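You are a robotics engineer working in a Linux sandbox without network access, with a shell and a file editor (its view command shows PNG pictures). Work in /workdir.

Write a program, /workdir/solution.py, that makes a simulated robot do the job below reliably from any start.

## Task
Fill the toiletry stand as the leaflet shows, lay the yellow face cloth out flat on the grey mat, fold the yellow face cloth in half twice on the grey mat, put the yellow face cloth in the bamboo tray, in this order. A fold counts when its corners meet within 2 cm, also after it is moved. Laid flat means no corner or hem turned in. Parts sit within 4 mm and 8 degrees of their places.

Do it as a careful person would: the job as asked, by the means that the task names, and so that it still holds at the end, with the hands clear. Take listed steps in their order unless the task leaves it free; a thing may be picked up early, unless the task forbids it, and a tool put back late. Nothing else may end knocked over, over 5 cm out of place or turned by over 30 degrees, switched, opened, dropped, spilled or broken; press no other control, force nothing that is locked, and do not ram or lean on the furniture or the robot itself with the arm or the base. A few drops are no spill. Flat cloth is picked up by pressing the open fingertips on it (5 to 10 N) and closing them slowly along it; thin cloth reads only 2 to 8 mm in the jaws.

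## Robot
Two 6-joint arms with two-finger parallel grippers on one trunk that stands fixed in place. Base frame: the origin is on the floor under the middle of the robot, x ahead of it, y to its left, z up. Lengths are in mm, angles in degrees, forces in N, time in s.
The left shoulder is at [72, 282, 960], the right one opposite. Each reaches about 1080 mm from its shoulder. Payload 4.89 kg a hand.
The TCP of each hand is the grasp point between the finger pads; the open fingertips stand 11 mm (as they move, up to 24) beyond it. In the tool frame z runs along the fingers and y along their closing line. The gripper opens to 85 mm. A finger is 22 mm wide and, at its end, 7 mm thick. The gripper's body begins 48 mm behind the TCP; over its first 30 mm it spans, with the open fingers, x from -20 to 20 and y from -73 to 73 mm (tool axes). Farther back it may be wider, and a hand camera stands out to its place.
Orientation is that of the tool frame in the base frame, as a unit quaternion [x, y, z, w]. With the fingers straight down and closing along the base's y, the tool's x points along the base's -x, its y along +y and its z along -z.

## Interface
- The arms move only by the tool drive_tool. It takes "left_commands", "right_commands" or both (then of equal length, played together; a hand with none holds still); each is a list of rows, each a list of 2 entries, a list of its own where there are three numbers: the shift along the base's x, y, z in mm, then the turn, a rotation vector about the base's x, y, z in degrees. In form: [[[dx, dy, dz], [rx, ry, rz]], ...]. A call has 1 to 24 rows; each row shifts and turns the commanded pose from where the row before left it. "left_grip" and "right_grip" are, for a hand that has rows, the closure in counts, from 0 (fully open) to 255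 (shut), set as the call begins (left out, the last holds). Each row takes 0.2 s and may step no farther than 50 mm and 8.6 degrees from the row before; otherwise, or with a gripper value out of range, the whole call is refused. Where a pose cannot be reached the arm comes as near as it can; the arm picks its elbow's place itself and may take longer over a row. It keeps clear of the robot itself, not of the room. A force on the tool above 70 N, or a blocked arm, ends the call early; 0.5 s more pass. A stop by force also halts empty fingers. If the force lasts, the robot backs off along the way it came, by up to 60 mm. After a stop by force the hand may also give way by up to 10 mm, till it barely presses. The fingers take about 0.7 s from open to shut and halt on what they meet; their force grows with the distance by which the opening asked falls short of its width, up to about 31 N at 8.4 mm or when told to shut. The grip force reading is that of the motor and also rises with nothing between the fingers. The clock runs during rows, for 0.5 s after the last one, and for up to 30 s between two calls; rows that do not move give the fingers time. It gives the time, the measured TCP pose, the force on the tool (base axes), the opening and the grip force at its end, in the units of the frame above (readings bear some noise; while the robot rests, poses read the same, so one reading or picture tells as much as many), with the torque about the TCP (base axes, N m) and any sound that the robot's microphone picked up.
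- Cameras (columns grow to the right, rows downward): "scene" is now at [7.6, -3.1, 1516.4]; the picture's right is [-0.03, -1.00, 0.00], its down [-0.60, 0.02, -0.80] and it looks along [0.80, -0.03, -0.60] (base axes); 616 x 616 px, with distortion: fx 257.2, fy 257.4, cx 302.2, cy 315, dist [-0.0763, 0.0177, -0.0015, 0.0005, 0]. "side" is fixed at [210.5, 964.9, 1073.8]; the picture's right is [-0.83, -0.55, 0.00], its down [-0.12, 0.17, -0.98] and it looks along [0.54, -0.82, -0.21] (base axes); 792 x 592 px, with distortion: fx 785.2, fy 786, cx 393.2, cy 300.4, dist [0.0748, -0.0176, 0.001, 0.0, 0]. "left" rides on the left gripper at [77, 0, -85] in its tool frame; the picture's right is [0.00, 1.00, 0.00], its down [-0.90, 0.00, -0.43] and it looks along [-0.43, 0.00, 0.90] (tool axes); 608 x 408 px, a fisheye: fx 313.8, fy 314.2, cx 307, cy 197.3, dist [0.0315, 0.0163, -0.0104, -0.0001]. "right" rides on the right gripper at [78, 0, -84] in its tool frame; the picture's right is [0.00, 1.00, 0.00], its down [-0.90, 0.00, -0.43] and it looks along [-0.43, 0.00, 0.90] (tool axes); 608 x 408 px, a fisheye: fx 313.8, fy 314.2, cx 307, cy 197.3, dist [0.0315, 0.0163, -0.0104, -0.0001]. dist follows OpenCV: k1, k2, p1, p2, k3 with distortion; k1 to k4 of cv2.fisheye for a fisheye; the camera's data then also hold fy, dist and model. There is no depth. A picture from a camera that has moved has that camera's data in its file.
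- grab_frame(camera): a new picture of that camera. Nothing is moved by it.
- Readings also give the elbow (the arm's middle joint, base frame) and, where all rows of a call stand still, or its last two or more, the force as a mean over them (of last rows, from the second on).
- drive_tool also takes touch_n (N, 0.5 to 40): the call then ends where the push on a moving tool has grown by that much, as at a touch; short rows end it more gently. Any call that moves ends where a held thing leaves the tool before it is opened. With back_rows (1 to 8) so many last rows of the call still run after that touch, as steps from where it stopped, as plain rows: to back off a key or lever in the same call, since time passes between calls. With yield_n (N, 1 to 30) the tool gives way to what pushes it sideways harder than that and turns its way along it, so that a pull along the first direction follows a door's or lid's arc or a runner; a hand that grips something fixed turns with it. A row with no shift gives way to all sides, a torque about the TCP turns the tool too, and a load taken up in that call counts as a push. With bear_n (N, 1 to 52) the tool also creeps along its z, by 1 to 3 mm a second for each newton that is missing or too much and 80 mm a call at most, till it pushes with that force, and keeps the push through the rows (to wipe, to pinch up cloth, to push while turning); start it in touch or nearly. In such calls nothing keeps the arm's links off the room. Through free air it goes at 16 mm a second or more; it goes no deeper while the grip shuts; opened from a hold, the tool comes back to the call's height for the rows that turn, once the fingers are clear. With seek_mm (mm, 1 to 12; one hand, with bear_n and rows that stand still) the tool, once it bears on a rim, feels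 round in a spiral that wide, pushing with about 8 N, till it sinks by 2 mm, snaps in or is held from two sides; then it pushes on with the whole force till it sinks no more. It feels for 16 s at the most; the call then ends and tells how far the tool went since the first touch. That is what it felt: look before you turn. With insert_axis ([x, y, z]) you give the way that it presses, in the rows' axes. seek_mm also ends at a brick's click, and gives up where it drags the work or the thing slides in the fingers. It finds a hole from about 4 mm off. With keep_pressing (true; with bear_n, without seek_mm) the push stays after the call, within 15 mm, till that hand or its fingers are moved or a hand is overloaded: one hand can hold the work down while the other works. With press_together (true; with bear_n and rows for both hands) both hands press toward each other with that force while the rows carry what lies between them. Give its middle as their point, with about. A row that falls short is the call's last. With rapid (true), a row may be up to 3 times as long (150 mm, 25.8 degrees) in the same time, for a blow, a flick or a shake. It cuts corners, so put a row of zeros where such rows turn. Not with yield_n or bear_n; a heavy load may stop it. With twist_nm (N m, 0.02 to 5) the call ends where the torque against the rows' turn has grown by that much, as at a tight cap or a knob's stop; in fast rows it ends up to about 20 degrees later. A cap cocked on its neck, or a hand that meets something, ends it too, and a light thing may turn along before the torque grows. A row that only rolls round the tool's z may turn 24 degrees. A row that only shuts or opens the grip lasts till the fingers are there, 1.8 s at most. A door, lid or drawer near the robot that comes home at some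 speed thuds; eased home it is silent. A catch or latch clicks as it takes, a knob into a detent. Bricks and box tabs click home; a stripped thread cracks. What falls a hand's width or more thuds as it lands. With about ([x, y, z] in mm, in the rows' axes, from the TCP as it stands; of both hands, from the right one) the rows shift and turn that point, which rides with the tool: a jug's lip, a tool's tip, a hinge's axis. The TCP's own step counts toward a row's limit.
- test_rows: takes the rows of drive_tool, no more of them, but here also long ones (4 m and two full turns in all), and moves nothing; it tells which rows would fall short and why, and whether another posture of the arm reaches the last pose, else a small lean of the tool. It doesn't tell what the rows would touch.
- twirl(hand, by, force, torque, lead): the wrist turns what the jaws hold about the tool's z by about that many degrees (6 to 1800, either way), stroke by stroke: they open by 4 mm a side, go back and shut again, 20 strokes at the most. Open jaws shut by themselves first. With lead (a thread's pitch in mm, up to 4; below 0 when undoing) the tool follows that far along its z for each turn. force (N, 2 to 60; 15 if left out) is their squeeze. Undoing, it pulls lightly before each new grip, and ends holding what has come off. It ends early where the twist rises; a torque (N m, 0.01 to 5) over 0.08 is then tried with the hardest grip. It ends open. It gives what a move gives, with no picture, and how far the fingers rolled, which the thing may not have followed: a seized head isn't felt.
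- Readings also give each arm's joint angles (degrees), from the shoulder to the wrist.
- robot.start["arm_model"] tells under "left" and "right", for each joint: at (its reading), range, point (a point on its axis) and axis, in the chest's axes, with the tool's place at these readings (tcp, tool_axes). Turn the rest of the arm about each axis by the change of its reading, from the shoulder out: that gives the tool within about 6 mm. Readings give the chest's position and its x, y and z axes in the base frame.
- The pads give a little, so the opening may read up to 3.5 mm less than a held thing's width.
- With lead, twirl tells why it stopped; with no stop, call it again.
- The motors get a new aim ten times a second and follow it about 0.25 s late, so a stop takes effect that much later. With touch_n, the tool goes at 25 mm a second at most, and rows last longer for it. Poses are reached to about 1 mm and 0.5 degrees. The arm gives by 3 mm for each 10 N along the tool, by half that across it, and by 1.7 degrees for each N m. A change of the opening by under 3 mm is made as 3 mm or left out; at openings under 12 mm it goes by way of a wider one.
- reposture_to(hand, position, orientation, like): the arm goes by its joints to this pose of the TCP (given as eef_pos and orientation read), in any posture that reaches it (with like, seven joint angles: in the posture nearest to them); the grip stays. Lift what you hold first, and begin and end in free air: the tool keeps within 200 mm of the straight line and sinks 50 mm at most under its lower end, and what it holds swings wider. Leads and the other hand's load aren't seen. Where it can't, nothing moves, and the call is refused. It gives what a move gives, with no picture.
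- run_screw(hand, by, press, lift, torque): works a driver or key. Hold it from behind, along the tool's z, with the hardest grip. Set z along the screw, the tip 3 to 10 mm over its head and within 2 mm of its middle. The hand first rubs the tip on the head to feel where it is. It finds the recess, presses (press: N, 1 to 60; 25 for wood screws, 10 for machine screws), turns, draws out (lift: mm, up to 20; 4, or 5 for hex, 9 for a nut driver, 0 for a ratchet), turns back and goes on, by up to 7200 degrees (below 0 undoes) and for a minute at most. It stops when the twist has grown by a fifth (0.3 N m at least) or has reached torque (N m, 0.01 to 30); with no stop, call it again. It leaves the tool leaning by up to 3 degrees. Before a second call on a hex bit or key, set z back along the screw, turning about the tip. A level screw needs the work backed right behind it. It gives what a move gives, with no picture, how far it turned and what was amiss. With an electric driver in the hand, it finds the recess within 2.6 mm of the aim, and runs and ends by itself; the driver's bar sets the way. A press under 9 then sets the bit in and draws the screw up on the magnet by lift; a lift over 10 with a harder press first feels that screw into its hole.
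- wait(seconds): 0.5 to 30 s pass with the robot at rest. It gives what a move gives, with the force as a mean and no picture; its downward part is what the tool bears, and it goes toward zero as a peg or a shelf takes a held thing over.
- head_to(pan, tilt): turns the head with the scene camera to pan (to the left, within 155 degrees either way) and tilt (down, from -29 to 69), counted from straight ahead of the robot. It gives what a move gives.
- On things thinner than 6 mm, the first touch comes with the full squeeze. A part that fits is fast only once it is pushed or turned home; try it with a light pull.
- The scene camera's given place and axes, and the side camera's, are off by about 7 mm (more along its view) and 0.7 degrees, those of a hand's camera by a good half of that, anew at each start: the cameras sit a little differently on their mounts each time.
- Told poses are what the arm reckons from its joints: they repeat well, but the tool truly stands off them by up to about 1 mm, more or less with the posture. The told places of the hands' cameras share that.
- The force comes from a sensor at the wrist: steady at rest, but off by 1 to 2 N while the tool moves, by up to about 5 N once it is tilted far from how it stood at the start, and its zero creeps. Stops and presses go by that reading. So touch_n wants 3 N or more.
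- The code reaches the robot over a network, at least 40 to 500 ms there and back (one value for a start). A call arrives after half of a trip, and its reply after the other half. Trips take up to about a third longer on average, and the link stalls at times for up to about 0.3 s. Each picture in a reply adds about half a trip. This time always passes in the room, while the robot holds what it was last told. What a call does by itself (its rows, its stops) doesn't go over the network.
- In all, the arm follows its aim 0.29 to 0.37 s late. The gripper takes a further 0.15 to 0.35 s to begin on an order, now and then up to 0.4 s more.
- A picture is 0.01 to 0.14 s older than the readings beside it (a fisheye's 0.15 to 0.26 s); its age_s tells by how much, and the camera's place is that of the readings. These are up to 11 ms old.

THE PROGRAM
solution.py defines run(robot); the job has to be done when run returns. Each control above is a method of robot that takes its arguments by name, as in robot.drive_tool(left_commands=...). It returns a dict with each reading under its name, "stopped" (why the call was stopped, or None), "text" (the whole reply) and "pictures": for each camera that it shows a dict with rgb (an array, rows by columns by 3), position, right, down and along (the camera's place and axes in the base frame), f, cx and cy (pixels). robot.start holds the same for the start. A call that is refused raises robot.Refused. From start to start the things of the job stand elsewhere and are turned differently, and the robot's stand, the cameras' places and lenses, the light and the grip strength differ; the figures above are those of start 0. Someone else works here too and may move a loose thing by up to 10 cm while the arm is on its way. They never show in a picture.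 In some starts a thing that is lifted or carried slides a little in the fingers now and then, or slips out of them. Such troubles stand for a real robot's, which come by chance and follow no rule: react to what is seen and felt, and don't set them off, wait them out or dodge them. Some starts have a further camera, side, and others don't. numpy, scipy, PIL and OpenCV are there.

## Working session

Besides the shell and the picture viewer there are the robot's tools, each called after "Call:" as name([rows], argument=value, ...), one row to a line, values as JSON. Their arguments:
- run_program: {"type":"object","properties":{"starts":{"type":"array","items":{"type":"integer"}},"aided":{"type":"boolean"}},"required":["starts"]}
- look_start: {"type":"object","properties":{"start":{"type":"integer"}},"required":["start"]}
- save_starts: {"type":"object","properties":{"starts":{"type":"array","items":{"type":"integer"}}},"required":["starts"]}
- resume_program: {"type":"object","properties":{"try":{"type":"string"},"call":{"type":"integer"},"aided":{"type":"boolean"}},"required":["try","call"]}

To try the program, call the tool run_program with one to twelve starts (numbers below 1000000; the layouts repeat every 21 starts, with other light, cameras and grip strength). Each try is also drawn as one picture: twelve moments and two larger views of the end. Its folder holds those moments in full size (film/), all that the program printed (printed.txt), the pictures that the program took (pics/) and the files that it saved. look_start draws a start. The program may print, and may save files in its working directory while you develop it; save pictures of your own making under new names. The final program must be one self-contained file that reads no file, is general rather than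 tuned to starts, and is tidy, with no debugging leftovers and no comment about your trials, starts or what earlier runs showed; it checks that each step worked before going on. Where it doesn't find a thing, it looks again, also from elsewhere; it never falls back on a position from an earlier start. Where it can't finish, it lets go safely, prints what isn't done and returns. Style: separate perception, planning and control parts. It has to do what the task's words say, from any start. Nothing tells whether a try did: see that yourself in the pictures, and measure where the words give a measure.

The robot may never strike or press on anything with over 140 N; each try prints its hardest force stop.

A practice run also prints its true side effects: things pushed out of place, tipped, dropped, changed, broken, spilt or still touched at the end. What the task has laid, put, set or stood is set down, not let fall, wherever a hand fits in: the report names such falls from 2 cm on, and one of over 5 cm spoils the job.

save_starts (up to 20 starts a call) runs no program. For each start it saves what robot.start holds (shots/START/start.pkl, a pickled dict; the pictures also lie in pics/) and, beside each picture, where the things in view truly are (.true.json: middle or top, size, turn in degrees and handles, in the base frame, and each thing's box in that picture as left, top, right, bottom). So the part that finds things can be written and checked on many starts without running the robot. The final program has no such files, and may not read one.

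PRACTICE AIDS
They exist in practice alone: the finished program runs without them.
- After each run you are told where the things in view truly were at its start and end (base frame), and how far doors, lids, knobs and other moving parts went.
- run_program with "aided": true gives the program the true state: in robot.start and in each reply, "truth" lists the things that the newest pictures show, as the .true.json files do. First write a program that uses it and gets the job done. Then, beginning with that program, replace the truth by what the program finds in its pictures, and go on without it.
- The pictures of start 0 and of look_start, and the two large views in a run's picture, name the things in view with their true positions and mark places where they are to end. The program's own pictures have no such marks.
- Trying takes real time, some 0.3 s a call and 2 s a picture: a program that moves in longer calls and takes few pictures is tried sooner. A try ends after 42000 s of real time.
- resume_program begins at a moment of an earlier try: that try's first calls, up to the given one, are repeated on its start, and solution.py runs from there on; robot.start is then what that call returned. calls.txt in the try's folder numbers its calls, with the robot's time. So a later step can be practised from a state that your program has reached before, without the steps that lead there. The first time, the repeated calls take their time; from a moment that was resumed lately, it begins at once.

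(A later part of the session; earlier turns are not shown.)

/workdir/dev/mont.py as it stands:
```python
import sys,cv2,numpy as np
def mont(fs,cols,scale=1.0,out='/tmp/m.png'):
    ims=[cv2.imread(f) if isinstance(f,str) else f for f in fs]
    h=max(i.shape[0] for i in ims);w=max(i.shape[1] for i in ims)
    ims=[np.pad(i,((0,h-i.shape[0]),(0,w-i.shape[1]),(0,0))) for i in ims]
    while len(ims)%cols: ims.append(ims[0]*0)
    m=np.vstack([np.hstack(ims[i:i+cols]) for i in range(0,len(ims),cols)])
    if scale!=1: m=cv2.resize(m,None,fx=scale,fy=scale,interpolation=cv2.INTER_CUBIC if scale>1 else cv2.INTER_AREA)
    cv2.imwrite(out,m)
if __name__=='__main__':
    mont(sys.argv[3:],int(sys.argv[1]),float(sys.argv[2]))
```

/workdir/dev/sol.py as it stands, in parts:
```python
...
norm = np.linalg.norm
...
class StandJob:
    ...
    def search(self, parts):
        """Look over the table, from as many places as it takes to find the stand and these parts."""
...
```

```bash
cd /workdir/runs; for s in 1 20 58; do echo == $s; grep -E 'plan_push|plan_edge_grip|grip_at_edge| push t=|pick_folded' 052_start$s/log.txt | cut -c1-170 | awk '/plan_push/{c++} {print}' | { [ $s = 1 ] && head -32 || tail -0; }; done
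```

```text
== 1
   > plan_push (Pose([ 819.2 -172.3  756.2] y4 l[0. 0.]), Pose([ 800.3 -173.7  756.2] y4 l[0. 0.]), Pose([ 781.  -180.5  756.2] y-7 l[ 0. -0.]), Pose([ 758.5 -186.9  756.
   > plan_edge_grip None
[119] push t=276 R[ 819.3 -171.9  798.3] y4 l[0 0] F[0 0 0] w85.2 g0
[120] push t=279 R[ 819.5 -171.9  758. ] y4 l[0 0] F[0 0 0] w85.2 g0 touch_n=4
[121] push t=284 R[ 704.3 -195.9  756.5] y-43 l[0 0] F[1 0 0] w85.2 g0
[122] push t=286 R[ 712.7 -204.3  819.2] y-43 l[0 0] F[ 0  0 -1] w85.2 g0
[125] pick_folded t=293 L[ 584.6  330.  1042.4] y0 l[0 0] F[0 0 0] w85.2 g0 R[ 653.6 -148.1  973.5] y0 l[0 0] F[0 0 0] w85.2 g0
[126] look right pick_folded
   > plan_edge_grip None
   > plan_push (Pose([ 736.8 -212.9  756.2] y-31 l[ 0. -0.]), Pose([ 720.6 -203.1  756.2] y-31 l[ 0. -0.]), Pose([ 716.9 -205.8  756.2] y-35 l[ 0. -0.]), Pose([ 713.  -20
   > plan_edge_grip None
[127] push t=296 R[ 736.6 -213.1  798. ] y-31 l[0 0] F[0 0 0] w85.2 g0
[128] push t=299 R[ 736.3 -213.1  757.3] y-31 l[0 0] F[0 0 0] w85.2 g0 touch_n=4
[129] push t=302 R[ 705.1 -212.7  756.4] y-44 l[0 0] F[0 0 0] w85.2 g0
[130] push t=304 R[ 713.8 -221.3  819.2] y-44 l[0 0] F[ 0  0 -1] w85.2 g0
[133] pick_folded t=310 L[ 585.   329.8 1042.4] y-0 l[0 0] F[ 0 -1  0] w85.2 g0 R[ 654.5 -164.   973.6] y0 l[0 0] F[ 0 -1 -1] w85.2 g0
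[134] look right pick_folded
   > plan_edge_grip None
   > plan_push (Pose([ 736.1 -213.6  756.2] y-32 l[ 0. -0.]), Pose([ 720.  -203.5  756.2] y-32 l[ 0. -0.]), Pose([ 716.2 -206.1  756.2] y-35 l[ 0. -0.]), Pose([ 712.2 -20
   > plan_edge_grip None
[135] push t=314 R[ 736.7 -213.7  798. ] y-32 l[0 0] F[-1  0  0] w85.2 g0
[136] push t=317 R[ 734.9 -213.3  757.3] y-32 l[0 0] F[0 0 0] w85.2 g0 touch_n=4
[137] push t=320 R[ 704.2 -213.3  756.6] y-45 l[0 0] F[0 0 0] w85.2 g0
[138] push t=321 R[ 712.2 -221.1  819.4] y-45 l[0 0] F[ 0  0 -1] w85.2 g0
[141] pick_folded t=328 L[ 585.4  330.  1042.6] y-0 l[0 0] F[0 0 0] w85.2 g0 R[ 654.  -163.4  973.4] y0 l[0 0] F[-1  0  0] w85.2 g0
[142] look right pick_folded
   > plan_edge_grip None
   > plan_push (Pose([ 735.1 -215.   756.2] y-33 l[ 0. -0.]), Pose([ 719.1 -204.7  756.2] y-33 l[ 0. -0.]), Pose([ 715.5 -207.2  756.2] y-36 l[ 0. -0.]), Pose([ 711.7 -20
   > plan_edge_grip None
[143] push t=331 R[ 734.8 -214.9  798.5] y-32 l[0 0] F[0 0 0] w85.2 g0
[144] push t=334 R[ 735.2 -214.6  756.6] y-33 l[0 0] F[0 0 0] w85.2 g0 touch_n=4
[145] push t=337 R[ 703.7 -214.5  756.5] y-45 l[0 0] F[0 0 0] w85.2 g0
== 20
== 58
```

```bash
cd /workdir/dev; cat > var.py <<'E'
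import sys,glob,numpy as np,re
R={0:[],1:[]}
for d in sorted(glob.glob('/workdir/runs/%03d_*'%int(sys.argv[1]))):
    L=open(d+'/log.txt').read().splitlines(); st=None
    for l in L:
        if l.startswith('      C'): c=np.array(eval(l[8:l.rindex(']')+1]))
        if '> plan_first_fold' in l: st='f1'; W=[]
        if st=='f1' and ' lead t=' in l: W=re.findall(r' w([\d.]+)',l)
        if l.startswith('VAR') and st=='f1': v=int(l[4]); st='rel'
        if '> judge_folded' in l and st=='rel':
            st=None
            P=c[np.argsort(-c[:,1])]; o=[np.diff(p[np.argsort(p[:,2])],axis=0)[0].tolist() for p in (P[:2],P[2:])]
            R[v].append(o); print(d[18:],v,l.split()[-1],o,W)
for v in R: 
    A=np.array(R[v]); print(v,len(A),np.median(A,0).tolist(),(1.48*np.median(np.abs(A-np.median(A,0)),0)).round(1).tolist())
E
python3 var.py 52 | sort -k2,2 -s
```

```text
start1 0 True [[-22, -17, 11], [-8, -11, 5]] ['3.9', '3.9']
start1 0 True [[5, -9, 17], [6, -8, 16]] ['3.9', '4.5']
start15 0 True [[-14, -17, 13], [3, -13, 6]] ['4.0', '4.0']
start20 0 True [[-19, -15, 13], [-1, -10, 8]] ['4.1', '4.1']
start48 0 True [[0, -6, 6], [3, -5, 15]] ['4.4', '4.4']
start49 0 True [[-13, -13, 12], [-4, -10, 7]] ['4.0', '4.0']
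start49 0 True [[-11, -14, 16], [0, -12, 6]] ['6.1', '5.7']
start52 0 True [[-3, -8, 5], [3, -7, 15]] ['4.4', '4.0']
start52 0 True [[-15, -11, 7], [-3, -10, 10]] ['4.0', '4.4']
start53 0 True [[-2, -9, 17], [-2, -8, 7]] ['6.3', '6.1']
start53 0 True [[-4, -10, 2], [3, -7, 6]] ['4.4', '2.7']
start54 0 True [[-14, -8, 6], [-3, -4, 10]] ['4.1', '5.5']
start54 0 True [[-3, -7, 9], [3, -4, 17]] ['5.9', '8.5']
start55 0 True [[-6, -14, 16], [2, -13, 5]] ['5.2', '4.7']
start55 0 True [[-5, -10, 9], [2, -9, 15]] ['4.7', '5.2']
start56 0 True [[4, -10, 13], [-6, -2, 10]] ['3.2', '4.4']
start56 0 True [[0, -9, 15], [-3, 1, 6]] ['4.8', '2.8']
start58 0 True [[0, -12, 12], [-1, -9, 7]] ['4.3', '4.3']
start9 0 True [[-1, -12, 12], [7, -9, 18]] ['4.4', '4.4']
start9 0 True [[3, -6, 15], [3, -6, 15]] ['4.4', '6.0']
start1 1 True [[8, -13, 14], [-5, -4, 11]] ['3.3', '3.9']
start1 1 True [[-40, -19, 0], [-5, -10, 6]] ['2.4', '3.9']
start20 1 True [[-14, -13, 16], [-4, -7, 7]] ['4.1', '4.1']
start20 1 True [[-1, -11, 12], [3, -10, 7]] ['4.1', '4.1']
start48 1 True [[2, -7, 19], [-7, -6, 9]] ['4.4', '4.4']
start48 1 True [[-5, -8, 8], [6, -7, 14]] ['6.5', '4.4']
start49 1 True [[-4, -13, 8], [14, -9, 12]] ['4.0', '2.7']
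start49 1 True [[6, -8, 1], [4, -5, 11]] ['4.4', '2.3']
start52 1 True [[7, -9, 3], [1, -4, 5]] ['4.0', '4.0']
start52 1 True [[-16, -12, 14], [-1, -10, 11]] ['4.0', '4.0']
start53 1 True [[-17, -12, 10], [3, -8, 11]] ['4.4', '4.4']
start53 1 True [[-1, -8, 12], [12, -2, 17]] ['4.4', '4.4']
start54 1 True [[-16, -16, 9], [-5, -12, 9]] ['4.1', '4.1']
start54 1 True [[-6, -14, 6], [0, -6, 5]] ['3.0', '4.1']
start55 1 True [[-12, -14, 14], [9, -11, 8]] ['4.7', '4.4']
start56 1 True [[30, -6, 6], [0, 1, 6]] ['3.2', '4.0']
start56 1 True [[-4, -14, 5], [7, -8, 17]] ['4.4', '4.4']
start58 1 True [[3, -12, 17], [4, -8, 9]] ['4.1', '5.5']
start58 1 True [[-2, -13, 5], [5, -13, 12]] ['4.1', '4.3']
start9 1 True [[-1, -13, 15], [-1, -8, 7]] ['4.4', '4.8']
start9 1 True [[6, -8, 18], [2, -5, 12]] ['6.8', '4.4']
0 20 [[-3.5, -10.0, 12.0], [1.0, -8.5, 9.0]] [[7.4, 3.0, 4.4], [3.0, 3.0, 4.4]]
1 21 [[-2.0, -12.0, 10.0], [2.0, -8.0, 9.0]] [[11.8, 3.0, 5.9], [4.4, 3.0, 3.0]]
```

```bash
cd /workdir/dev; cat pv.py | head -30; grep -n -E 'find_cloth|      C|find_table_edge' ../runs/052_start1/log.txt | sed -n '1p;28,48p' | cut -c1-200; python3 pv.py 2 1.0 0 '/workdir/runs/052_start1/v1[234]*pick_folded.pkl'
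```

```text
"""pv.py cols scale first pattern... : raw pictures"""
import sys,cv2,glob,pickle
from mont import mont
ims=[]
for pat in sys.argv[4:]:
  for f in sorted(glob.glob('/workdir/runs/'+pat))[int(sys.argv[3]):]:
    d=pickle.load(open(f,'rb')); im=cv2.cvtColor(d['picture']['rgb'],cv2.COLOR_RGB2BGR).copy(); cv2.putText(im,f[14:-4].replace('start',''),(5,20),0,.7,(0,0,255),2); ims.append(im)
mont(ims,int(sys.argv[1]),float(sys.argv[2]))
1:      C [[1070, -406, 743], [1003, -538, 743], [949, -569, 743], [898, -352, 747]] 0.36 793
131:      C [[644, 44, 746], [898, 44, 758], [899, -244, 756], [646, -245, 746]] 0.94 774
133:      C [[644, 44, 746], [927, 41, 748], [929, -242, 747], [646, -245, 746]] 1.0 756
137:   > find_cloth Cloth([282.7 286.4] b3.7 w4.8 whole=True [[928, 43], [645, 43], [646, -246], [928, -241]])
146:      C [[644, 44, 746], [926, 41, 746], [929, -242, 745], [646, -245, 746]] 1.0 755
149:      C [[657, 45, 746], [912, 40, 747], [914, -242, 745], [657, -244, 746]] 0.97 764
151:      C [[659, 46, 746], [909, 40, 747], [910, -242, 745], [661, -244, 746]] 0.95 765
153:      C [[660, 46, 746], [909, 40, 758], [910, -242, 755], [661, -244, 746]] 0.94 776
155:      C [[659, 45, 746], [697, 35, 761], [691, -258, 754], [660, -244, 746]] 0.49 776
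158:      C [[659, 45, 746], [696, 15, 782], [692, -252, 766], [658, -243, 745]] 0.49 786
160:      C [[659, 45, 746], [637, 28, 757], [650, -254, 751], [658, -243, 746]] 0.52 765
163:   > find_cloth Cloth([147.1 292.6] b9.3 w7.9 whole=True [[786, 45], [638, 37], [650, -257], [796, -246]])
179:      C [[663, 40, 746], [638, 26, 762], [650, -254, 751], [658, -243, 746]] 0.5 769
181:      C [[666, 27, 746], [642, 22, 772], [650, -254, 751], [658, -243, 746]] 0.49 777
183:      C [[666, 17, 747], [645, 16, 778], [650, -254, 751], [658, -243, 746]] 0.48 781
185:      C [[668, 14, 746], [645, 17, 778], [650, -254, 751], [658, -243, 746]] 0.47 784
187:      C [[667, 13, 756], [641, 10, 790], [650, -254, 751], [658, -243, 746]] 0.47 795
189:      C [[679, -196, 766], [649, -226, 787], [651, -254, 749], [658, -243, 746]] 0.25 812
192:      C [[672, -200, 774], [654, -244, 782], [650, -255, 751], [658, -243, 746]] 0.26 792
194:      C [[671, -251, 768], [651, -256, 756], [650, -255, 751], [658, -243, 746]] 0.27 788
197:   > find_cloth Cloth([145.9 146.1] b7.3 w5.3 whole=True [[789, -105], [649, -108], [649, -256], [800, -249]])
207:      C [[565, -190, 763], [548, -186, 748], [549, -185, 742], [563, -180, 738]] 0.25 802Traceback (most recent call last):
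  File "/workdir/dev/pv.py", line 8, in <module>
    mont(ims,int(sys.argv[1]),float(sys.argv[2]))
    ~~~~^^^^^^^^^^^^^^^^^^^^^^^^^^^^^^^^^^^^^^^^^
  File "/workdir/dev/mont.py", line 4, in mont
    h=max(i.shape[0] for i in ims);w=max(i.shape[1] for i in ims)
ValueError: max() iterable argument is empty
```

```bash
cd /workdir/dev; grep -n -E 'find_cloth|      C|find_table_edge|plan_edge' ../runs/052_start1/log.txt | sed -n '1,3p;50,66p' | cut -c1-200; grep -h find_table_edge ../runs/052_*/log.txt; python3 pv.py 2 1.0 0 '052_start1/v1[234]*pick_folded.pkl'
```

```text
1:      C [[1070, -406, 743], [1003, -538, 743], [949, -569, 743], [898, -352, 747]] 0.36 793
35:   > find_table_edge Edge([ 578.9 -100. ], [ 1. -0.])
50:   > find_cloth Cloth([189.1 101.7] b3.6 w44.6 whole=False [[1069, -478], [909, -354], [882, -460], [1026, -562]])
214:   > find_cloth Cloth([147.4 147.9] b8.1 w7.1 whole=True [[752, -139], [632, -59], [548, -185], [677, -263]])
216:   > plan_edge_grip None
218:   > plan_edge_grip None
228:   > find_cloth Cloth([147.3 147.3] b8.3 w7.3 whole=True [[753, -140], [632, -59], [549, -184], [677, -261]])
230:   > plan_edge_grip None
232:   > plan_edge_grip None
242:   > find_cloth Cloth([147.7 146.7] b8.0 w7.1 whole=True [[752, -142], [632, -59], [548, -184], [675, -262]])
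244:   > plan_edge_grip None
246:   > plan_edge_grip None
256:   > find_cloth Cloth([147.8 146.7] b8.2 w7.3 whole=True [[752, -142], [632, -59], [548, -184], [676, -262]])
258:   > plan_edge_grip None
260:   > plan_edge_grip None
270:   > find_cloth Cloth([147.9 146.3] b8.6 w7.2 whole=True [[752, -143], [633, -59], [548, -184], [675, -263]])
272:   > plan_edge_grip None
275:   > find_cloth Cloth([142.8 147.2] b8.3 w7.6 whole=False [[753, -144], [632, -61], [558, -190], [673, -266]])
278:   > find_cloth Cloth([149.8 146.3] b8.6 w6.7 whole=True [[755, -143], [636, -58], [549, -183], [680, -262]])
287:      C [[569, -191, 763], [550, -187, 747], [550, -185, 741], [563, -179, 739]] 0.26 788
   > find_table_edge Edge([ 578.9 -100. ], [ 1. -0.])
   > find_table_edge Edge([629.3  -0.3], [ 1. -0.])
   > find_table_edge Edge([ 578.1 -100.1], [ 1. -0.])
   > find_table_edge Edge([580.1   0.3], [1. 0.])
   > find_table_edge Edge([579.2   0.6], [ 1. -0.])
   > find_table_edge Edge([579.9  49.5], [1. 0.])
   > find_table_edge Edge([578.8  -0. ], [ 1. -0.])
   > find_table_edge Edge([579.9   0.4], [ 1. -0.])
   > find_table_edge Edge([579.3  49.4], [1. 0.])
   > find_table_edge Edge([ 580.1 -100.1], [ 1. -0.])
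   > find_table_edge Edge([579.8   0.3], [ 1. -0.])
   > find_table_edge Edge([579.7 -99.9], [ 1. -0.])
```

View /tmp/m.png

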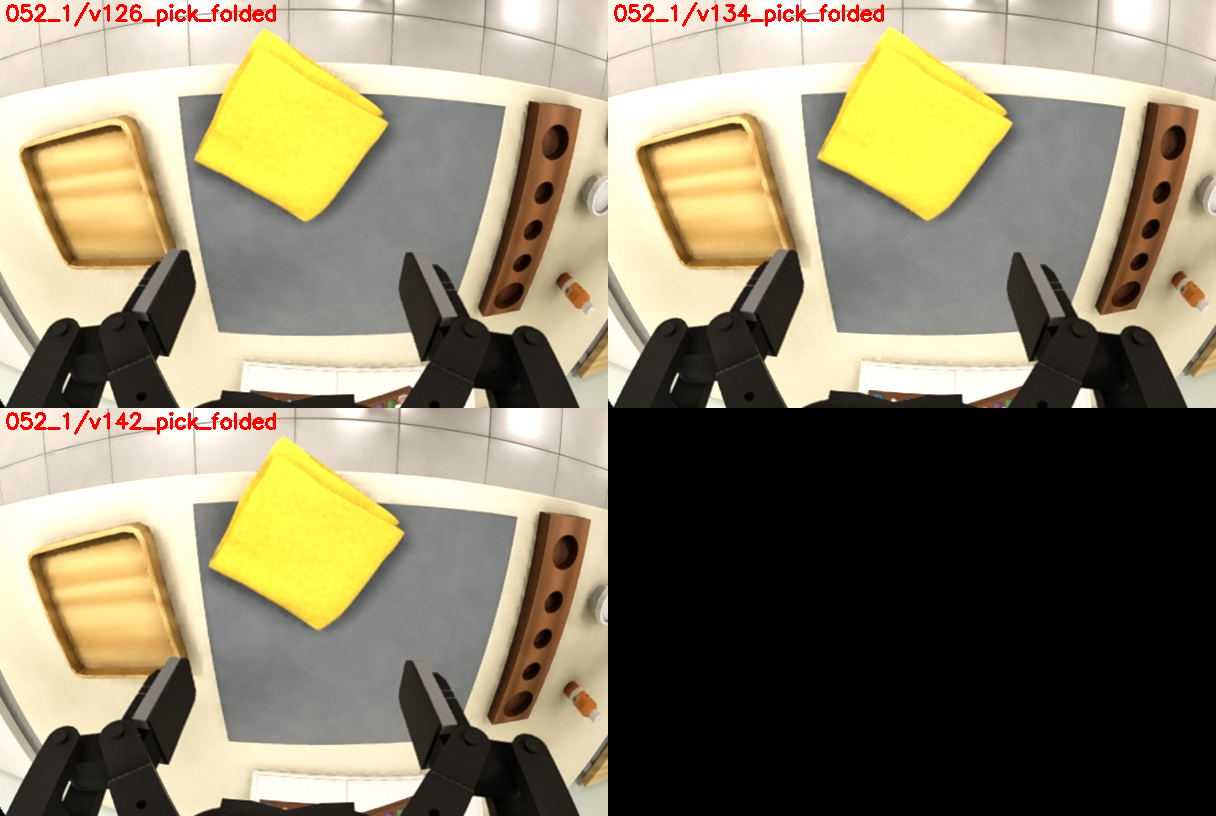

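```bash
cd /workdir/dev; cat > pu.py <<'E'
import sys,glob,numpy as np,re,ast
for d in sorted(glob.glob('/workdir/runs/%03d_*'%int(sys.argv[1]))):
    L=open(d+'/log.txt').read().splitlines(); out=''; after=False
    for l in L:
        if l.startswith('      C'): c=np.array(eval(l[8:l.rindex(']')+1]))
        if 'find_table_edge' in l: ex=float(l.split('[')[1].split()[0])
        if '> plan_second_fold' in l: 
            if out: print(d[18:],out)
            out=''
        if 'look right pick_folded' in l: after=True
        if after and '> find_cloth' in l:
            after=False; K=np.array(ast.literal_eval(l[l.index('[['):l.rindex(']]')+2]),float); i=np.linalg.norm(K-c[:,:2].mean(0),axis=1).argmin(); u=K[(i+2)%4]-K[i]
            out+=f' | oh{ex-K[i,0]:.0f} a{np.degrees(np.arctan2(u[1],u[0])):.0f} z{c[:,2].min()-740}'
        if 'grip_at_edge t=' in l and ('STOP' in l or ' g0' not in l): out+=' '+('STOP' if 'STOP' in l else re.search(r'w[\d.]+',l)[0])
    if out: print(d[18:],out)
E
python3 pu.py 52
```

```text
start1  | oh31 a13 z-2 | oh30 a12 z-2 | oh31 a12 z-2 | oh31 a12 z-2 | oh31 a11 z-2
start1  | oh40 a10 z-7 w9.3
start1  | oh42 a10 z-12 w10.5
start15  | oh40 a15 z-12 w10.8
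start20  | oh39 a8 z-10 w9.5
start20  | oh34 a13 z-4 w8.8
start20  | oh12 a13 z3 | oh21 a10 z1 | oh22 a9 z1 | oh21 a9 z1 | oh21 a8 z1
start48  | oh3 a27 z5 | oh8 a25 z3 | oh13 a22 z3 | oh27 a14 z2 | oh31 a12 z2
start48  | oh42 a11 z-12 w10.9
start48  | oh39 a12 z-11 w11.2
start49  | oh38 a15 z-8 w10.1
start49  | oh42 a6 z-4 w9.7
start49  | oh40 a14 z-10 w10.7
start49  | oh36 a9 z-4 w9.7
start52  | oh33 a15 z-2 w9.6
start52  | oh11 a13 z5 | oh13 a13 z4 | oh13 a13 z4 | oh13 a13 z4 | oh14 a14 z4
start52  | oh22 a22 z1 | oh23 a22 z1 | oh22 a21 z1 | oh25 a19 z1 | oh26 a18 z0
start52  | oh36 a16 z-7 w9.6
start53  | oh40 a13 z-11 w10.5
start53  | oh36 a17 z-4 w10.1
start53  | oh40 a11 z-10 w10.7
start53  | oh42 a1 z-4 w9.7
start54  | oh37 a12 z-4 w9.2
start54  | oh32 a17 z0 w9.2
start54  | oh41 a11 z-17 w10.7
start54  | oh41 a10 z-13 w10.0
start55  | oh38 a14 z-9 w12.5
start55  | oh41 a7 z-4 w11.2
start55  | oh33 a17 z-6 w10.9
start56  | oh38 a6 z-10 w9.6
start56  | oh36 a13 z-5 w10.4
start56  | oh40 a11 z-10 w11.2
start56  | oh39 a9 z-6 w10.4
start58  | oh32 a18 z-6 w9.3
start58  | oh23 a21 z3 | oh26 a18 z2 | oh27 a17 z2 | oh27 a18 z2 | oh27 a18 z2
start58  | oh40 a6 z-2 w9.9
start9  | oh41 a11 z-7 w10.8
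start9  | oh3 a23 z3 | oh7 a21 z3 | oh19 a14 z2 | oh30 a7 z0 | oh30 a8 z0
start9  | oh39 a13 z-6 w10.4
start9  | oh41 a5 z-19 w12.4
```

```bash
cd /workdir/runs; n=$(grep -n 'plan_second_fold' 052_start52/log.txt | sed -n 2p | cut -d: -f1); tail -n +$n 052_start52/log.txt | grep -E 'find_cloth| push t=|      C|look right pick' | cut -c1-170 | sed -n 7,34p; n=$(grep -n 'plan_second_fold' 052_start9/log.txt | sed -n 2p | cut -d: -f1); tail -n +$n 052_start9/log.txt | grep -E 'find_cloth| push t=|      C|look right pick' | cut -c1-170 | sed -n 7,30p
```

```text
      C [[657, -98, 776], [655, -95, 755], [655, -89, 747], [664, -54, 795]] 0.26 795
      C [[654, -104, 758], [654, -95, 752], [655, -89, 746], [655, -89, 770]] 0.28 777
   > find_cloth Cloth([143.5 144.1] b5.3 w7.5 whole=True [[798, 39], [653, 48], [655, -103], [797, -98]])
[266] push t=634 R[822.7 -29.2 799.1] y-0 l[0 0] F[0 1 0] w85.2 g0
[267] push t=637 R[822.2 -29.3 758.7] y-1 l[0 0] F[1 1 1] w85.2 g0 touch_n=4
[268] push t=642 R[698.5 -36.2 757.2] y-47 l[0 0] F[ 0 -1  0] w85.2 g0
      C [[569, -50, 755], [577, -45, 749], [584, -43, 744], [576, -34, 766]] 0.18 802
[269] push t=644 R[706.3 -45.4 819.8] y-47 l[0 0] F[0 0 0] w85.2 g0
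      C [[569, -50, 756], [578, -45, 750], [584, -42, 745], [577, -34, 769]] 0.27 788
[273] look right pick_folded
   > find_cloth Cloth([149.6 146.6] b5.5 w8.9 whole=True [[778, -3], [648, 76], [569, -51], [698, -122]])
[274] push t=654 R[756.8 -80.2 799.8] y-33 l[0 0] F[0 0 0] w85.2 g0
[275] push t=657 R[756.6 -80.2 758.1] y-34 l[0 0] F[0 0 1] w85.2 g0 touch_n=4
[276] push t=661 R[704.6 -62.8 756.7] y-48 l[0 0] F[1 1 1] w85.2 g0
      C [[569, -50, 755], [577, -45, 750], [584, -42, 744], [575, -33, 769]] 0.23 806
[277] push t=662 R[712.3 -71.8 820.4] y-48 l[0 0] F[0 1 0] w85.2 g0
[281] look right pick_folded
   > find_cloth Cloth([144.4 144.9] b5.1 w12.3 whole=True [[766, -4], [646, 77], [567, -49], [690, -123]])
[282] push t=672 R[749.6 -77.1 799.2] y-32 l[0 0] F[0 0 0] w85.2 g0
[283] push t=675 R[749.4 -76.7 758.4] y-33 l[0 0] F[0 0 0] w85.2 g0 touch_n=4
[284] push t=679 R[699.8 -62.  757.7] y-46 l[0 0] F[1 0 1] w85.2 g0
[285] push t=680 R[708.4 -70.5 819.9] y-46 l[0 0] F[0 1 0] w85.2 g0
[289] look right pick_folded
   > find_cloth Cloth([141.2 144.5] b4.9 w13.7 whole=True [[760, -4], [647, 77], [567, -49], [689, -124]])
[290] push t=691 R[748.4 -73.3 799.7] y-30 l[1 0] F[0 1 0] w85.2 g0
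[291] push t=694 R[748.4 -73.2 757.7] y-30 l[0 0] F[1 1 0] w85.2 g0 touch_n=4
[292] push t=697 R[699.5 -60.8 757.3] y-44 l[0 0] F[0 0 1] w85.2 g0
[293] push t=699 R[707.4 -69.3 820.1] y-44 l[0 0] F[0 0 0] w85.2 g0
      C [[655, -253, 753], [657, -246, 775], [663, -202, 792], [656, -245, 746]] 0.28 792
      C [[655, -253, 753], [656, -243, 781], [657, -229, 790], [656, -245, 746]] 0.28 792
      C [[655, -253, 753], [657, -246, 777], [657, -233, 786], [656, -245, 746]] 0.28 786
      C [[654, -253, 752], [654, -252, 758], [655, -240, 772], [656, -245, 746]] 0.28 774
   > find_cloth Cloth([140.2 146.9] b6.1 w4.0 whole=True [[796, -105], [657, -103], [656, -252], [796, -250]])
[330] push t=775 R[ 821.3 -177.6  799.5] y0 l[0 0] F[ 0 -1  0] w84.8 g0
[331] push t=778 R[ 821.8 -177.5  757.5] y0 l[0 0] F[0 0 0] w84.8 g0 touch_n=4
[332] push t=783 R[ 695.6 -184.6  757.5] y-47 l[0 0] F[1 0 1] w84.8 g0
      C [[579, -219, 749], [579, -218, 754], [579, -204, 760], [584, -212, 743]] 0.18 813
[333] push t=785 R[ 703.7 -194.   821. ] y-47 l[0 0] F[0 0 0] w84.8 g0
      C [[579, -219, 749], [579, -218, 755], [579, -204, 767], [584, -212, 743]] 0.27 816
[337] look right pick_folded
   > find_cloth Cloth([146.7 142.1] b5.0 w4.3 whole=True [[764, -137], [633, -79], [577, -218], [720, -264]])
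[338] push t=794 R[ 766.1 -207.7  798.7] y-19 l[0 0] F[0 0 0] w84.8 g0
[339] push t=797 R[ 766.3 -206.8  758.8] y-19 l[0 0] F[0 0 0] w84.8 g0 touch_n=4
[340] push t=800 R[ 704.2 -210.3  756.8] y-44 l[0 0] F[0 0 0] w85.2 g0
      C [[577, -218, 749], [577, -217, 754], [577, -203, 765], [583, -212, 743]] 0.22 804
[341] push t=802 R[ 712.3 -218.5  819.9] y-44 l[0 0] F[0 0 0] w84.8 g0
[345] look right pick_folded
   > find_cloth Cloth([133.3 137.3] b6.0 w10.8 whole=True [[751, -149], [633, -79], [573, -216], [695, -262]])
[346] push t=811 R[ 744.5 -217.2  799.2] y-26 l[0 0] F[0 0 1] w84.8 g0
[347] push t=814 R[ 744.6 -217.3  758.6] y-26 l[0 0] F[-1 -1  0] w84.8 g0 touch_n=4
[348] push t=818 R[ 685.  -210.3  757.4] y-51 l[0 0] F[ 0 -1  0] w85.2 g0
      C [[565, -205, 748], [565, -204, 754], [566, -190, 762], [571, -199, 742]] 0.21 805
```

```bash
cd /workdir/runs; n=$(grep -n 'plan_second_fold' 052_start48/log.txt | sed -n 1p | cut -d: -f1); tail -n +$n 052_start48/log.txt | grep -E 'find_cloth| push t=|      C|look right|close t=' | cut -c1-170 | sed -n 8,26p; for f in 052_*/log.txt; do awk '/ push t=/{c++; if(c%4==3) p=1} /      C/{ if(p){printf "%s ", $NF; p=0} }' $f; echo; done; cd ../dev; python3 pv.py 3 0.8 0 '052_start48/v*pick_folded.pkl' ; cat tail_y.py
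```

```text
      C [[656, -130, 790], [659, -149, 782], [653, -153, 752], [660, -146, 746]] 0.27 790
      C [[655, -137, 781], [658, -153, 774], [653, -153, 752], [660, -146, 746]] 0.27 785
      C [[655, -142, 768], [656, -157, 756], [653, -153, 751], [660, -146, 746]] 0.28 781
   > find_cloth Cloth([142.7 150.3] b5.5 w4.4 whole=True [[791, -2], [651, -2], [653, -158], [798, -146]])
[121] close t=292 L[ 585.2  430.6 1042.4] y0 l[0 0] F[ 0 -1  0] w85.3 g0 R[ 694.  -111.4  815.1] y49 l[-7 -8] F[1 0 0] w85.3 g0
[122] look right close
[123] push t=296 R[819.9 -72.  798.8] y3 l[0 0] F[0 0 0] w85.3 g0
[124] push t=299 R[820.1 -72.2 758.5] y3 l[0 0] F[0 0 1] w85.3 g0 touch_n=4
[125] push t=304 R[702.9 -91.7 756.8] y-46 l[0 0] F[2 0 0] w85.3 g0
      C [[581, -105, 758], [584, -125, 752], [591, -126, 748], [600, -122, 744]] 0.2 817
[126] push t=306 R[ 711.4 -100.6  820.1] y-46 l[0 0] F[0 0 0] w85.3 g0
      C [[582, -106, 762], [584, -125, 754], [591, -127, 749], [600, -122, 745]] 0.23 837
[128] look right locate_tray
[130] look right pick_folded
   > find_cloth Cloth([139.2 143.7] b8.7 w12.1 whole=True [[752, -35], [627, 18], [577, -125], [714, -166]])
[131] push t=316 R[ 758.6 -104.1  798.9] y-16 l[0 0] F[0 0 1] w85.3 g0
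[132] push t=319 R[ 758.3 -102.8  758.1] y-16 l[0 0] F[1 0 1] w85.3 g0 touch_n=4
[133] push t=323 R[ 698.6 -113.1  756.9] y-44 l[0 0] F[1 0 0] w85.3 g0
      C [[578, -104, 759], [580, -123, 750], [587, -125, 746], [596, -120, 743]] 0.21 813
802 788 784 784 
793 
793 798 804 792 788 
817 813 814 809 807 786 788 
791 788 794 790 
799 802 806 804 802 791 790 786 
799 786 786 780 
790 793 787 786 
791 788 791 
786 793 784 791 
805 802 790 784 787 
785 813 804 805 799 788 792 786 
P=dict(run='048_start36',steps='sc',slide='push',rise=0,over=42,pz=2,popen=85,ds=40,lat=5,zs=6,ls=60,
       lay=((65,225,60),(65,156,60),(35,128,60),(-7,82,60),(-43,41,50),(-55,24,40)),rels=36,back=50,backup=0)
ORDER=None
def truth(): return np.array(spy.CUR.truth['yellow face cloth']['own_corners'])
def report(tag,cloth=None,inward=None):
    global ORDER
    c=truth()
    if ORDER is None: ORDER=np.argsort(c[:,2])
    c=c[ORDER]
    if cloth is not None:
        i=norm(cloth.corners-c[:,:2].mean(0),axis=1).argmin(); q=np.roll(cloth.corners,-i,0)
        inward=unit(unit(q[1]-q[0])+unit(q[2]-q[3])+unit(q[3]-q[0])+unit(q[2]-q[1]))
    A=heading(bearing(inward)+np.array([-45,45])); d=c-c[0]; d[:,:2]=d[:,:2]@A.T; D=c[:,None]-c[None]
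    print('R %-8s xy %2.0f 3d %2.0f'%(tag,norm(D[...,:2],axis=2).max(),norm(D,axis=2).max()),d[1:].round().astype(int).tolist(),c[0].astype(int).tolist(),'b%.0f'%bearing(inward),spy.short(cloth)[6:33] if cloth else '')
def run(robot):
    P.update(spy.variant())
    j=spy.resumed(globals(),robot,P['run']); a=j.arms; m=j.mat; S=P['steps']; around=j.around; edge=around.edge
    cloth=j.locate_cloth(4); report('start',cloth)
    if 's' in S:
        FL,NL,NR,FR=cloth.corners; j.stand_aside(['left']); middle=cloth.corners.mean(0)
        shift=(edge.overhang((NL+NR)/2)-P['over'])*edge.inward; yaw=bearing(NL-NR+FL-FR)-90
        if P['slide']=='twist':
            corner, inward = cloth.corner_toward(-m.axes.sum(0)); start,goal=plan_slide(cloth,corner,inward,around); j.slide(start,goal)
        elif P['slide']=='press':
            start=level_pinch('right',middle+P.get('off',0)*edge.inward,m.z-1,yaw+P.get('pyaw',0))
            a.travel({'right':start.up(42)},j.safe_height,P['popen']); a.go('right',start,step=5,touch_n=4); p=a.pose('right').up(P['rise'])
            a.go('right',p,Pose(p.pos+at_height(shift,0),p.yaw-yaw,p.lean),step=7,settle=1); a.go('right',a.pose('right').up(60),step=20)
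        else:
            tips=at_height((FL+FR)/2+(11+14)*edge.inward,m.z+P['pz']); start=Pose(tips,yaw,P.get('plean',0)*edge.inward)
            start=within_reach('right',start); start=start.moved(tips-start.to_base([0,0,tip_length(P['popen'])]))
            a.travel({'right':start.up(42)},j.safe_height,P['popen']); a.go('right',start.up(12)); a.go('right',start,step=3,touch_n=4); p=a.pose('right')
            a.go('right',Pose(p.pos+at_height(shift-14*edge.inward,0),0,p.lean),step=P.get('pstep',7),settle=1); a.look('right'); p=a.pose('right'); a.go('right',p.moved([10,0,3]),p.moved([10,0,60]),step=20)
        cloth=find_cloth(j.view_from('right',Pose(at_height(middle+shift,m.z+231))),m.z+10); report('slid',cloth)
    if 'c' in S:
        corner,inward=cloth.corner_toward(truth()[:,:2].mean(0)-cloth.centre)
        grip=tips_at("right",corner+P['ds']*inward+P['lat']*left_of(inward),m.z+P['zs'],yaws_closing_along(inward,-70)[0],P['ls']*inward)
        ok=j.grip_at_edge(grip); report('grip %.1f'%a.opening('right'),inward=inward)
        if not ok: return
        tray=j.tray; lifting=plan_carry(grip,tray,m)[0]
        turn=wrap(tray.yaw+25-bearing(inward),90)+20; inward,floor=heading(bearing(inward)+turn),tray.z-TRAY_HEIGHT+TRAY_FLOOR
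        laying={'right':[tips_at("right",tray.centre+r*inward,floor+h,grip.yaw+turn,l*inward) for r,h,l in P['lay']]}
        j.lead(lifting,20); j.lead(laying,16); a.look('right'); report('laid',inward=inward)
        a.set_opening(['right'],P['rels']); report('opened',inward=inward); p=a.pose('right'); back=p.moved(-P['back']*p.axes[:,2]).up(P['backup'])
        a.go('right',back,back.up(80),step=12)
        cloth=find_cloth(j.view_from("right",Pose(at_height(tray.centre-[50,0],tray.z+185))),tray.z-5); report('tray',cloth); print('R mid',tray.to_local(cloth.corners.mean(0)).round())
```

View /tmp/m.png

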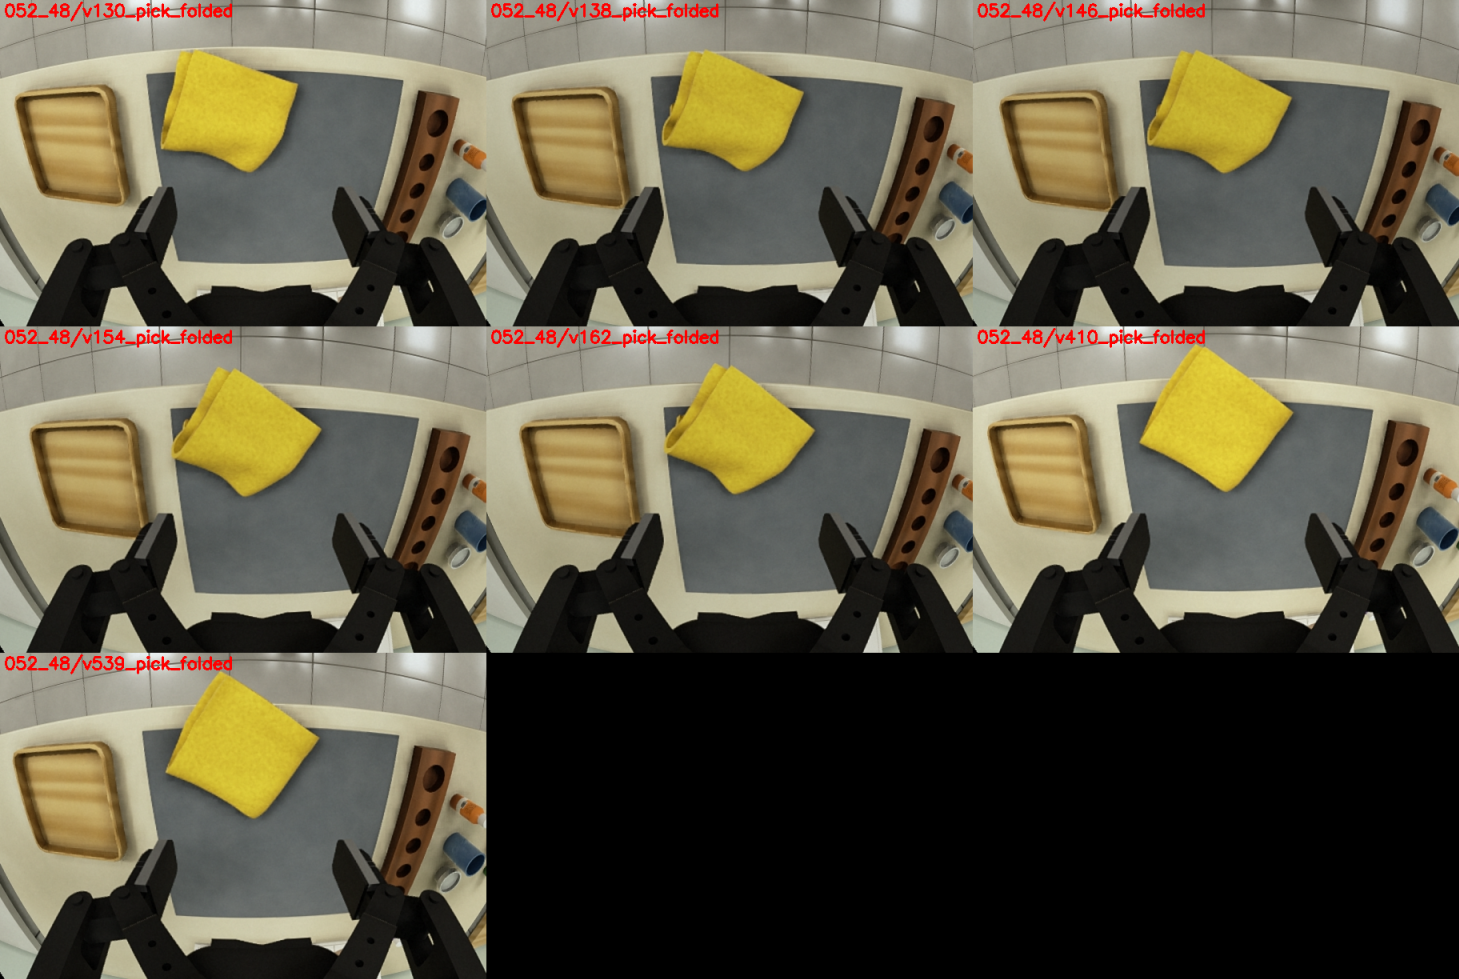

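```bash
cd /workdir/dev; cat f1.py; python3 f1.py 52 | cut -c1-190 | head -90
```

```text
"""f1.py runs : decomposition of the first fold's error"""
import sys,glob,numpy as np,re,ast
rows=[]
for r in sys.argv[1:]:
  for d in sorted(glob.glob('/workdir/runs/%03d_*'%int(r))):
    L=open(d+'/log.txt').read().splitlines(); c=None; K=None; rec=None
    def cafter(i):
        return np.array(eval(L[i+1][8:L[i+1].rindex(']')+1])) if L[i+1].startswith('      C') else c
    for i,l in enumerate(L):
        if l.startswith('      C'): c=np.array(eval(l[8:l.rindex(']')+1]))
        if '> find_cloth Cloth([' in l: K=np.array(ast.literal_eval(l[l.index('[['):l.rindex(']]')+2]),float)
        if '> plan_first_fold (' in l:
            idx=[np.linalg.norm(c[:,:2]-k,axis=1).argmin() for k in K]; rec=dict(d=d[14:],K=K,idx=idx,c0=c[idx],call=0)
        if rec:
            if '] pinch ' in l and ' t=' in l: rec['c1']=cafter(i)[idx]; rec['w']=[float(x) for x in re.findall(r' w([\d.]+)',l)]
            if '] lead ' in l: rec['c2']=cafter(i)[idx]; rec['call']=int(l[1:l.index(']')])
            if '] locate_cloth' in l:
                rec['c3']=cafter(i)[idx]
                if 'c2' in rec: rows.append(rec)
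                rec=None
X=[]
for q in rows:
    s=f"{q['d'][-2:]}@{q['call']:<4d}"
    for k,(f,n) in enumerate(((0,1),(3,2))):
        u=q['K'][f]-q['K'][n]; ln=np.linalg.norm(u); u/=ln; x=lambda p:(p[:2]-q['K'][n])@u
        v=[ln,x(q['c0'][f])-ln,q['c0'][f][2]-746,x(q['c0'][n]),q['c0'][n][2]-746,x(q['c1'][n]),x(q['c2'][n]),x(q['c3'][n]),x(q['c2'][f]),x(q['c3'][f]),q['c3'][f][2]-746,x(q['c3'][f])-x(q['c3'][n]),q['w'][k]]
        X.append(v); s+=' | %3.0f far%3.0f z%2.0f near%3.0f z%2.0f>%3.0f%3.0f%3.0f top%3.0f%4.0f z%2.0f err%4.0f w%.1f'%tuple(v)
    print(s)
X=np.array(X); print(X.mean(0).round(1)); print(X.std(0).round(1))
t1@93   | 283 far -1 z 2 near -1 z 0> 15 14 14 top 52  -8 z11 err -22 w4.5 | 282 far  1 z 1 near  0 z 0> 15 14 12 top 45   4 z 5 err  -8 w4.5
t1@283  | 291 far -5 z 5 near  1 z 0> 18 19 15 top 47  23 z14 err   8 w3.3 | 289 far -1 z 0 near  0 z 0> 18 17 14 top 46   9 z11 err  -5 w3.9
t1@431  | 282 far -2 z 0 near -2 z 0> 13 15  7 top 50  12 z17 err   5 w3.9 | 283 far -2 z 1 near -1 z 0> 14 13  6 top 46  12 z16 err   6 w4.5
t1@564  | 289 far -5 z10 near  1 z 0> 20 20 19 top 42 -21 z 0 err -40 w2.4 | 288 far -2 z 3 near -1 z 2> 17 17  9 top 45   4 z 7 err  -5 w3.9
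15@92   | 281 far  1 z 0 near -1 z 0> 14 14 14 top 53   0 z13 err -14 w4.0 | 282 far -1 z 0 near -1 z 1> 10 10  9 top 50  12 z 9 err   3 w4.0
20@93   | 281 far  0 z 0 near -2 z 0> 12 12 12 top 52  -2 z16 err -14 w4.1 | 282 far  1 z 0 near -1 z 0> 15 15  8 top 46   4 z 7 err  -4 w4.1
20@247  | 282 far -0 z 0 near  0 z 0> 15 14 14 top 52  -5 z13 err -19 w4.1 | 280 far  3 z 2 near -2 z 0> 12 12  8 top 48   7 z 8 err  -1 w4.1
20@418  | 284 far  2 z 4 near  2 z 2> 17 17 13 top 52  12 z12 err  -1 w4.1 | 279 far  1 z 0 near -2 z 0> 11 11  5 top 47   8 z 7 err   3 w4.1
48@92   | 279 far  0 z 2 near -2 z 0> 11 14 10 top 48  12 z19 err   2 w4.4 | 283 far -1 z 0 near -1 z 0> 16 16 14 top 45   7 z 9 err  -7 w4.7
48@376  | 279 far -1 z 0 near -2 z 0> 12 13  6 top 50   6 z 6 err  -0 w4.4 | 282 far -2 z 5 near -1 z 0> 14 14  9 top 43  12 z15 err   3 w4.4
48@501  | 285 far  0 z 1 near  0 z 0> 16 19 12 top 52   7 z 8 err  -5 w6.5 | 282 far -0 z 3 near -2 z 0> 12 12  4 top 45  10 z14 err   6 w4.4
49@92   | 281 far -0 z 0 near -2 z 0> 12 12 12 top 50  -1 z12 err -13 w4.0 | 281 far -0 z 1 near -1 z 0> 13 13 13 top 45   9 z 7 err  -4 w4.0
49@280  | 286 far  0 z 0 near  1 z 7> 18 19 16 top 50  12 z13 err  -4 w4.0 | 290 far -3 z 3 near  0 z 6> 14 14  9 top 43  23 z13 err  14 w3.1
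49@386  | 278 far -2 z 0 near -2 z 3> 10 10 10 top 52  -1 z17 err -11 w6.1 | 279 far  2 z 0 near -1 z 2> 14 14 10 top 46  10 z 9 err  -0 w5.7
49@523  | 282 far -3 z 4 near  0 z11> 14 14 11 top 47  18 z10 err   6 w4.4 | 289 far -4 z 9 near  1 z 0> 18 21 14 top 31  18 z11 err   4 w2.7
52@106  | 288 far -3 z10 near  3 z 3> 16 16 12 top 38  19 z 6 err   7 w7.6 | 290 far -6 z 8 near  0 z 0> 17 17 10 top 32  11 z 5 err   1 w4.0
52@239  | 283 far  2 z 0 near  1 z 0> 16 17 11 top 53   8 z 5 err  -3 w4.4 | 286 far -2 z 0 near  0 z 4> 15 15 10 top 46  13 z16 err   3 w4.4
52@380  | 283 far -1 z 0 near  2 z 0> 16 16 16 top 53   0 z14 err -16 w4.4 | 283 far -1 z 1 near  1 z 0> 13 13 10 top 47   9 z11 err  -1 w4.4
52@555  | 282 far  0 z 1 near  0 z 0> 14 14 14 top 52  -1 z 7 err -15 w4.4 | 286 far -2 z 1 near  1 z 0> 16 16 11 top 46   8 z10 err  -3 w4.4
53@93   | 282 far  1 z 2 near  0 z 0> 14 17 12 top 53  10 z17 err  -2 w6.3 | 284 far -0 z 0 near  0 z 0> 16 16  9 top 46   7 z 7 err  -2 w6.1
53@223  | 282 far  0 z 0 near  0 z 1> 15 16 15 top 53  -2 z10 err -17 w4.4 | 283 far  1 z 0 near  0 z 2> 14 14  8 top 47  11 z14 err   3 w4.4
53@344  | 287 far  1 z 0 near  1 z 6> 18 18 11 top 51   7 z 6 err  -4 w4.4 | 291 far -4 z 5 near -0 z 1> 19 19 16 top 34  19 z 6 err   3 w2.7
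53@548  | 287 far -1 z 0 near -1 z 0> 16 17 11 top 53  10 z12 err  -1 w4.4 | 281 far -2 z 0 near -0 z 1>  8  8  3 top 47  15 z20 err  12 w6.7
54@92   | 279 far  2 z 2 near -1 z 0> 11 11 11 top 53  -5 z 9 err -16 w4.1 | 280 far  2 z 0 near -0 z 0> 14 14 13 top 46   8 z 9 err  -5 w4.1
54@267  | 277 far -1 z 0 near -0 z13> 13  9  6 top 52  -8 z11 err -14 w4.1 | 285 far  1 z 0 near -1 z 3> 15 15 10 top 47   7 z12 err  -3 w5.5
54@399  | 290 far -3 z 8 near  0 z 0> 17 17 17 top 39  11 z 6 err  -6 w3.0 | 284 far  1 z 2 near -2 z 0> 15 15  8 top 46   8 z 5 err   0 w4.1
54@538  | 286 far  1 z 0 near -1 z 0> 16 16 12 top 52   9 z10 err  -3 w5.9 | 289 far -2 z 6 near  0 z 0> 16 15  8 top 45  11 z17 err   3 w8.5
55@91   | 281 far -0 z 1 near -1 z 0> 12 20 11 top 51   5 z16 err  -6 w6.0 | 280 far  1 z 0 near -1 z 0> 12 12  7 top 46   9 z 7 err   2 w4.7
55@255  | 278 far  1 z 0 near -2 z 1> 12 12 12 top 52  -0 z14 err -12 w4.7 | 278 far  3 z 1 near  2 z 3>  6  6  1 top 49  10 z11 err   9 w5.2
55@443  | 279 far  2 z 5 near -2 z 0> 11 11  8 top 50   3 z 9 err  -5 w4.7 | 283 far -1 z 0 near  0 z 0> 15 15 10 top 47  12 z15 err   2 w5.2
56@195  | 289 far -2 z 2 near  0 z 0>  4 12  8 top 47  38 z 6 err  30 w8.8 | 289 far -6 z 8 near  0 z 0> 19 19 10 top 31  10 z 6 err   0 w4.0
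56@315  | 286 far -4 z 7 near  0 z 0> 12 12 12 top 46  16 z13 err   4 w3.2 | 287 far -2 z 3 near -0 z 0> 17 17 15 top 46   9 z10 err  -6 w4.4
56@415  | 281 far  2 z 0 near -0 z 0> 14 17 13 top 52   9 z 5 err  -4 w4.4 | 284 far -1 z 0 near  0 z 0> 14 14  8 top 48  15 z17 err   7 w4.4
56@570  | 291 far -5 z 2 near  0 z 0> 18 18 13 top 52  13 z15 err   0 w5.2 | 291 far -5 z 1 near -1 z 1> 19 18 16 top 30  13 z 6 err  -3 w2.8
58@91   | 280 far  2 z 1 near -2 z 0> 12 15 10 top 52  13 z17 err   3 w4.3 | 280 far  2 z 0 near -2 z 0> 12 12  9 top 48  13 z 9 err   4 w5.5
58@357  | 284 far -1 z 2 near  0 z 0> 14 16 10 top 52  10 z12 err  -0 w4.3 | 281 far -2 z 0 near  3 z14> 18 18 10 top 47   9 z12 err  -1 w4.3
58@497  | 281 far  2 z 0 near -3 z 0> 14 17 11 top 53   9 z 5 err  -2 w4.1 | 279 far  2 z 3 near -2 z 4> 12 12  8 top 46  13 z17 err   5 w4.3
t9@171  | 281 far -0 z 0 near -2 z 0> 14 14  8 top 50   7 z12 err  -1 w4.4 | 281 far -1 z 0 near -2 z 0> 12 11  6 top 46  13 z18 err   7 w4.4
t9@299  | 284 far  1 z 8 near -1 z 0> 15 16 11 top 50  10 z15 err  -1 w6.8 | 280 far  0 z 0 near -2 z 0> 12 12  8 top 47   7 z 7 err  -1 w5.2
t9@423  | 279 far  0 z 0 near  0 z 2> 12 15  8 top 51  11 z15 err   3 w4.4 | 282 far  1 z 0 near -1 z 0> 13 13  8 top 48  11 z15 err   3 w6.0
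t9@539  | 285 far -1 z 0 near  0 z 0> 11 12  6 top 53  12 z18 err   6 w6.8 | 283 far -1 z 0 near -1 z 0> 16 16  9 top 47  11 z12 err   2 w4.4
[283.4  -0.6   1.8  -0.5   1.1  14.2  14.7  10.5  47.4   8.6  11.1  -1.8
   4.6]
[3.7 2.1 2.7 1.2 2.7 2.8 2.9 3.3 5.2 7.6 4.2 9.  1.2]
```

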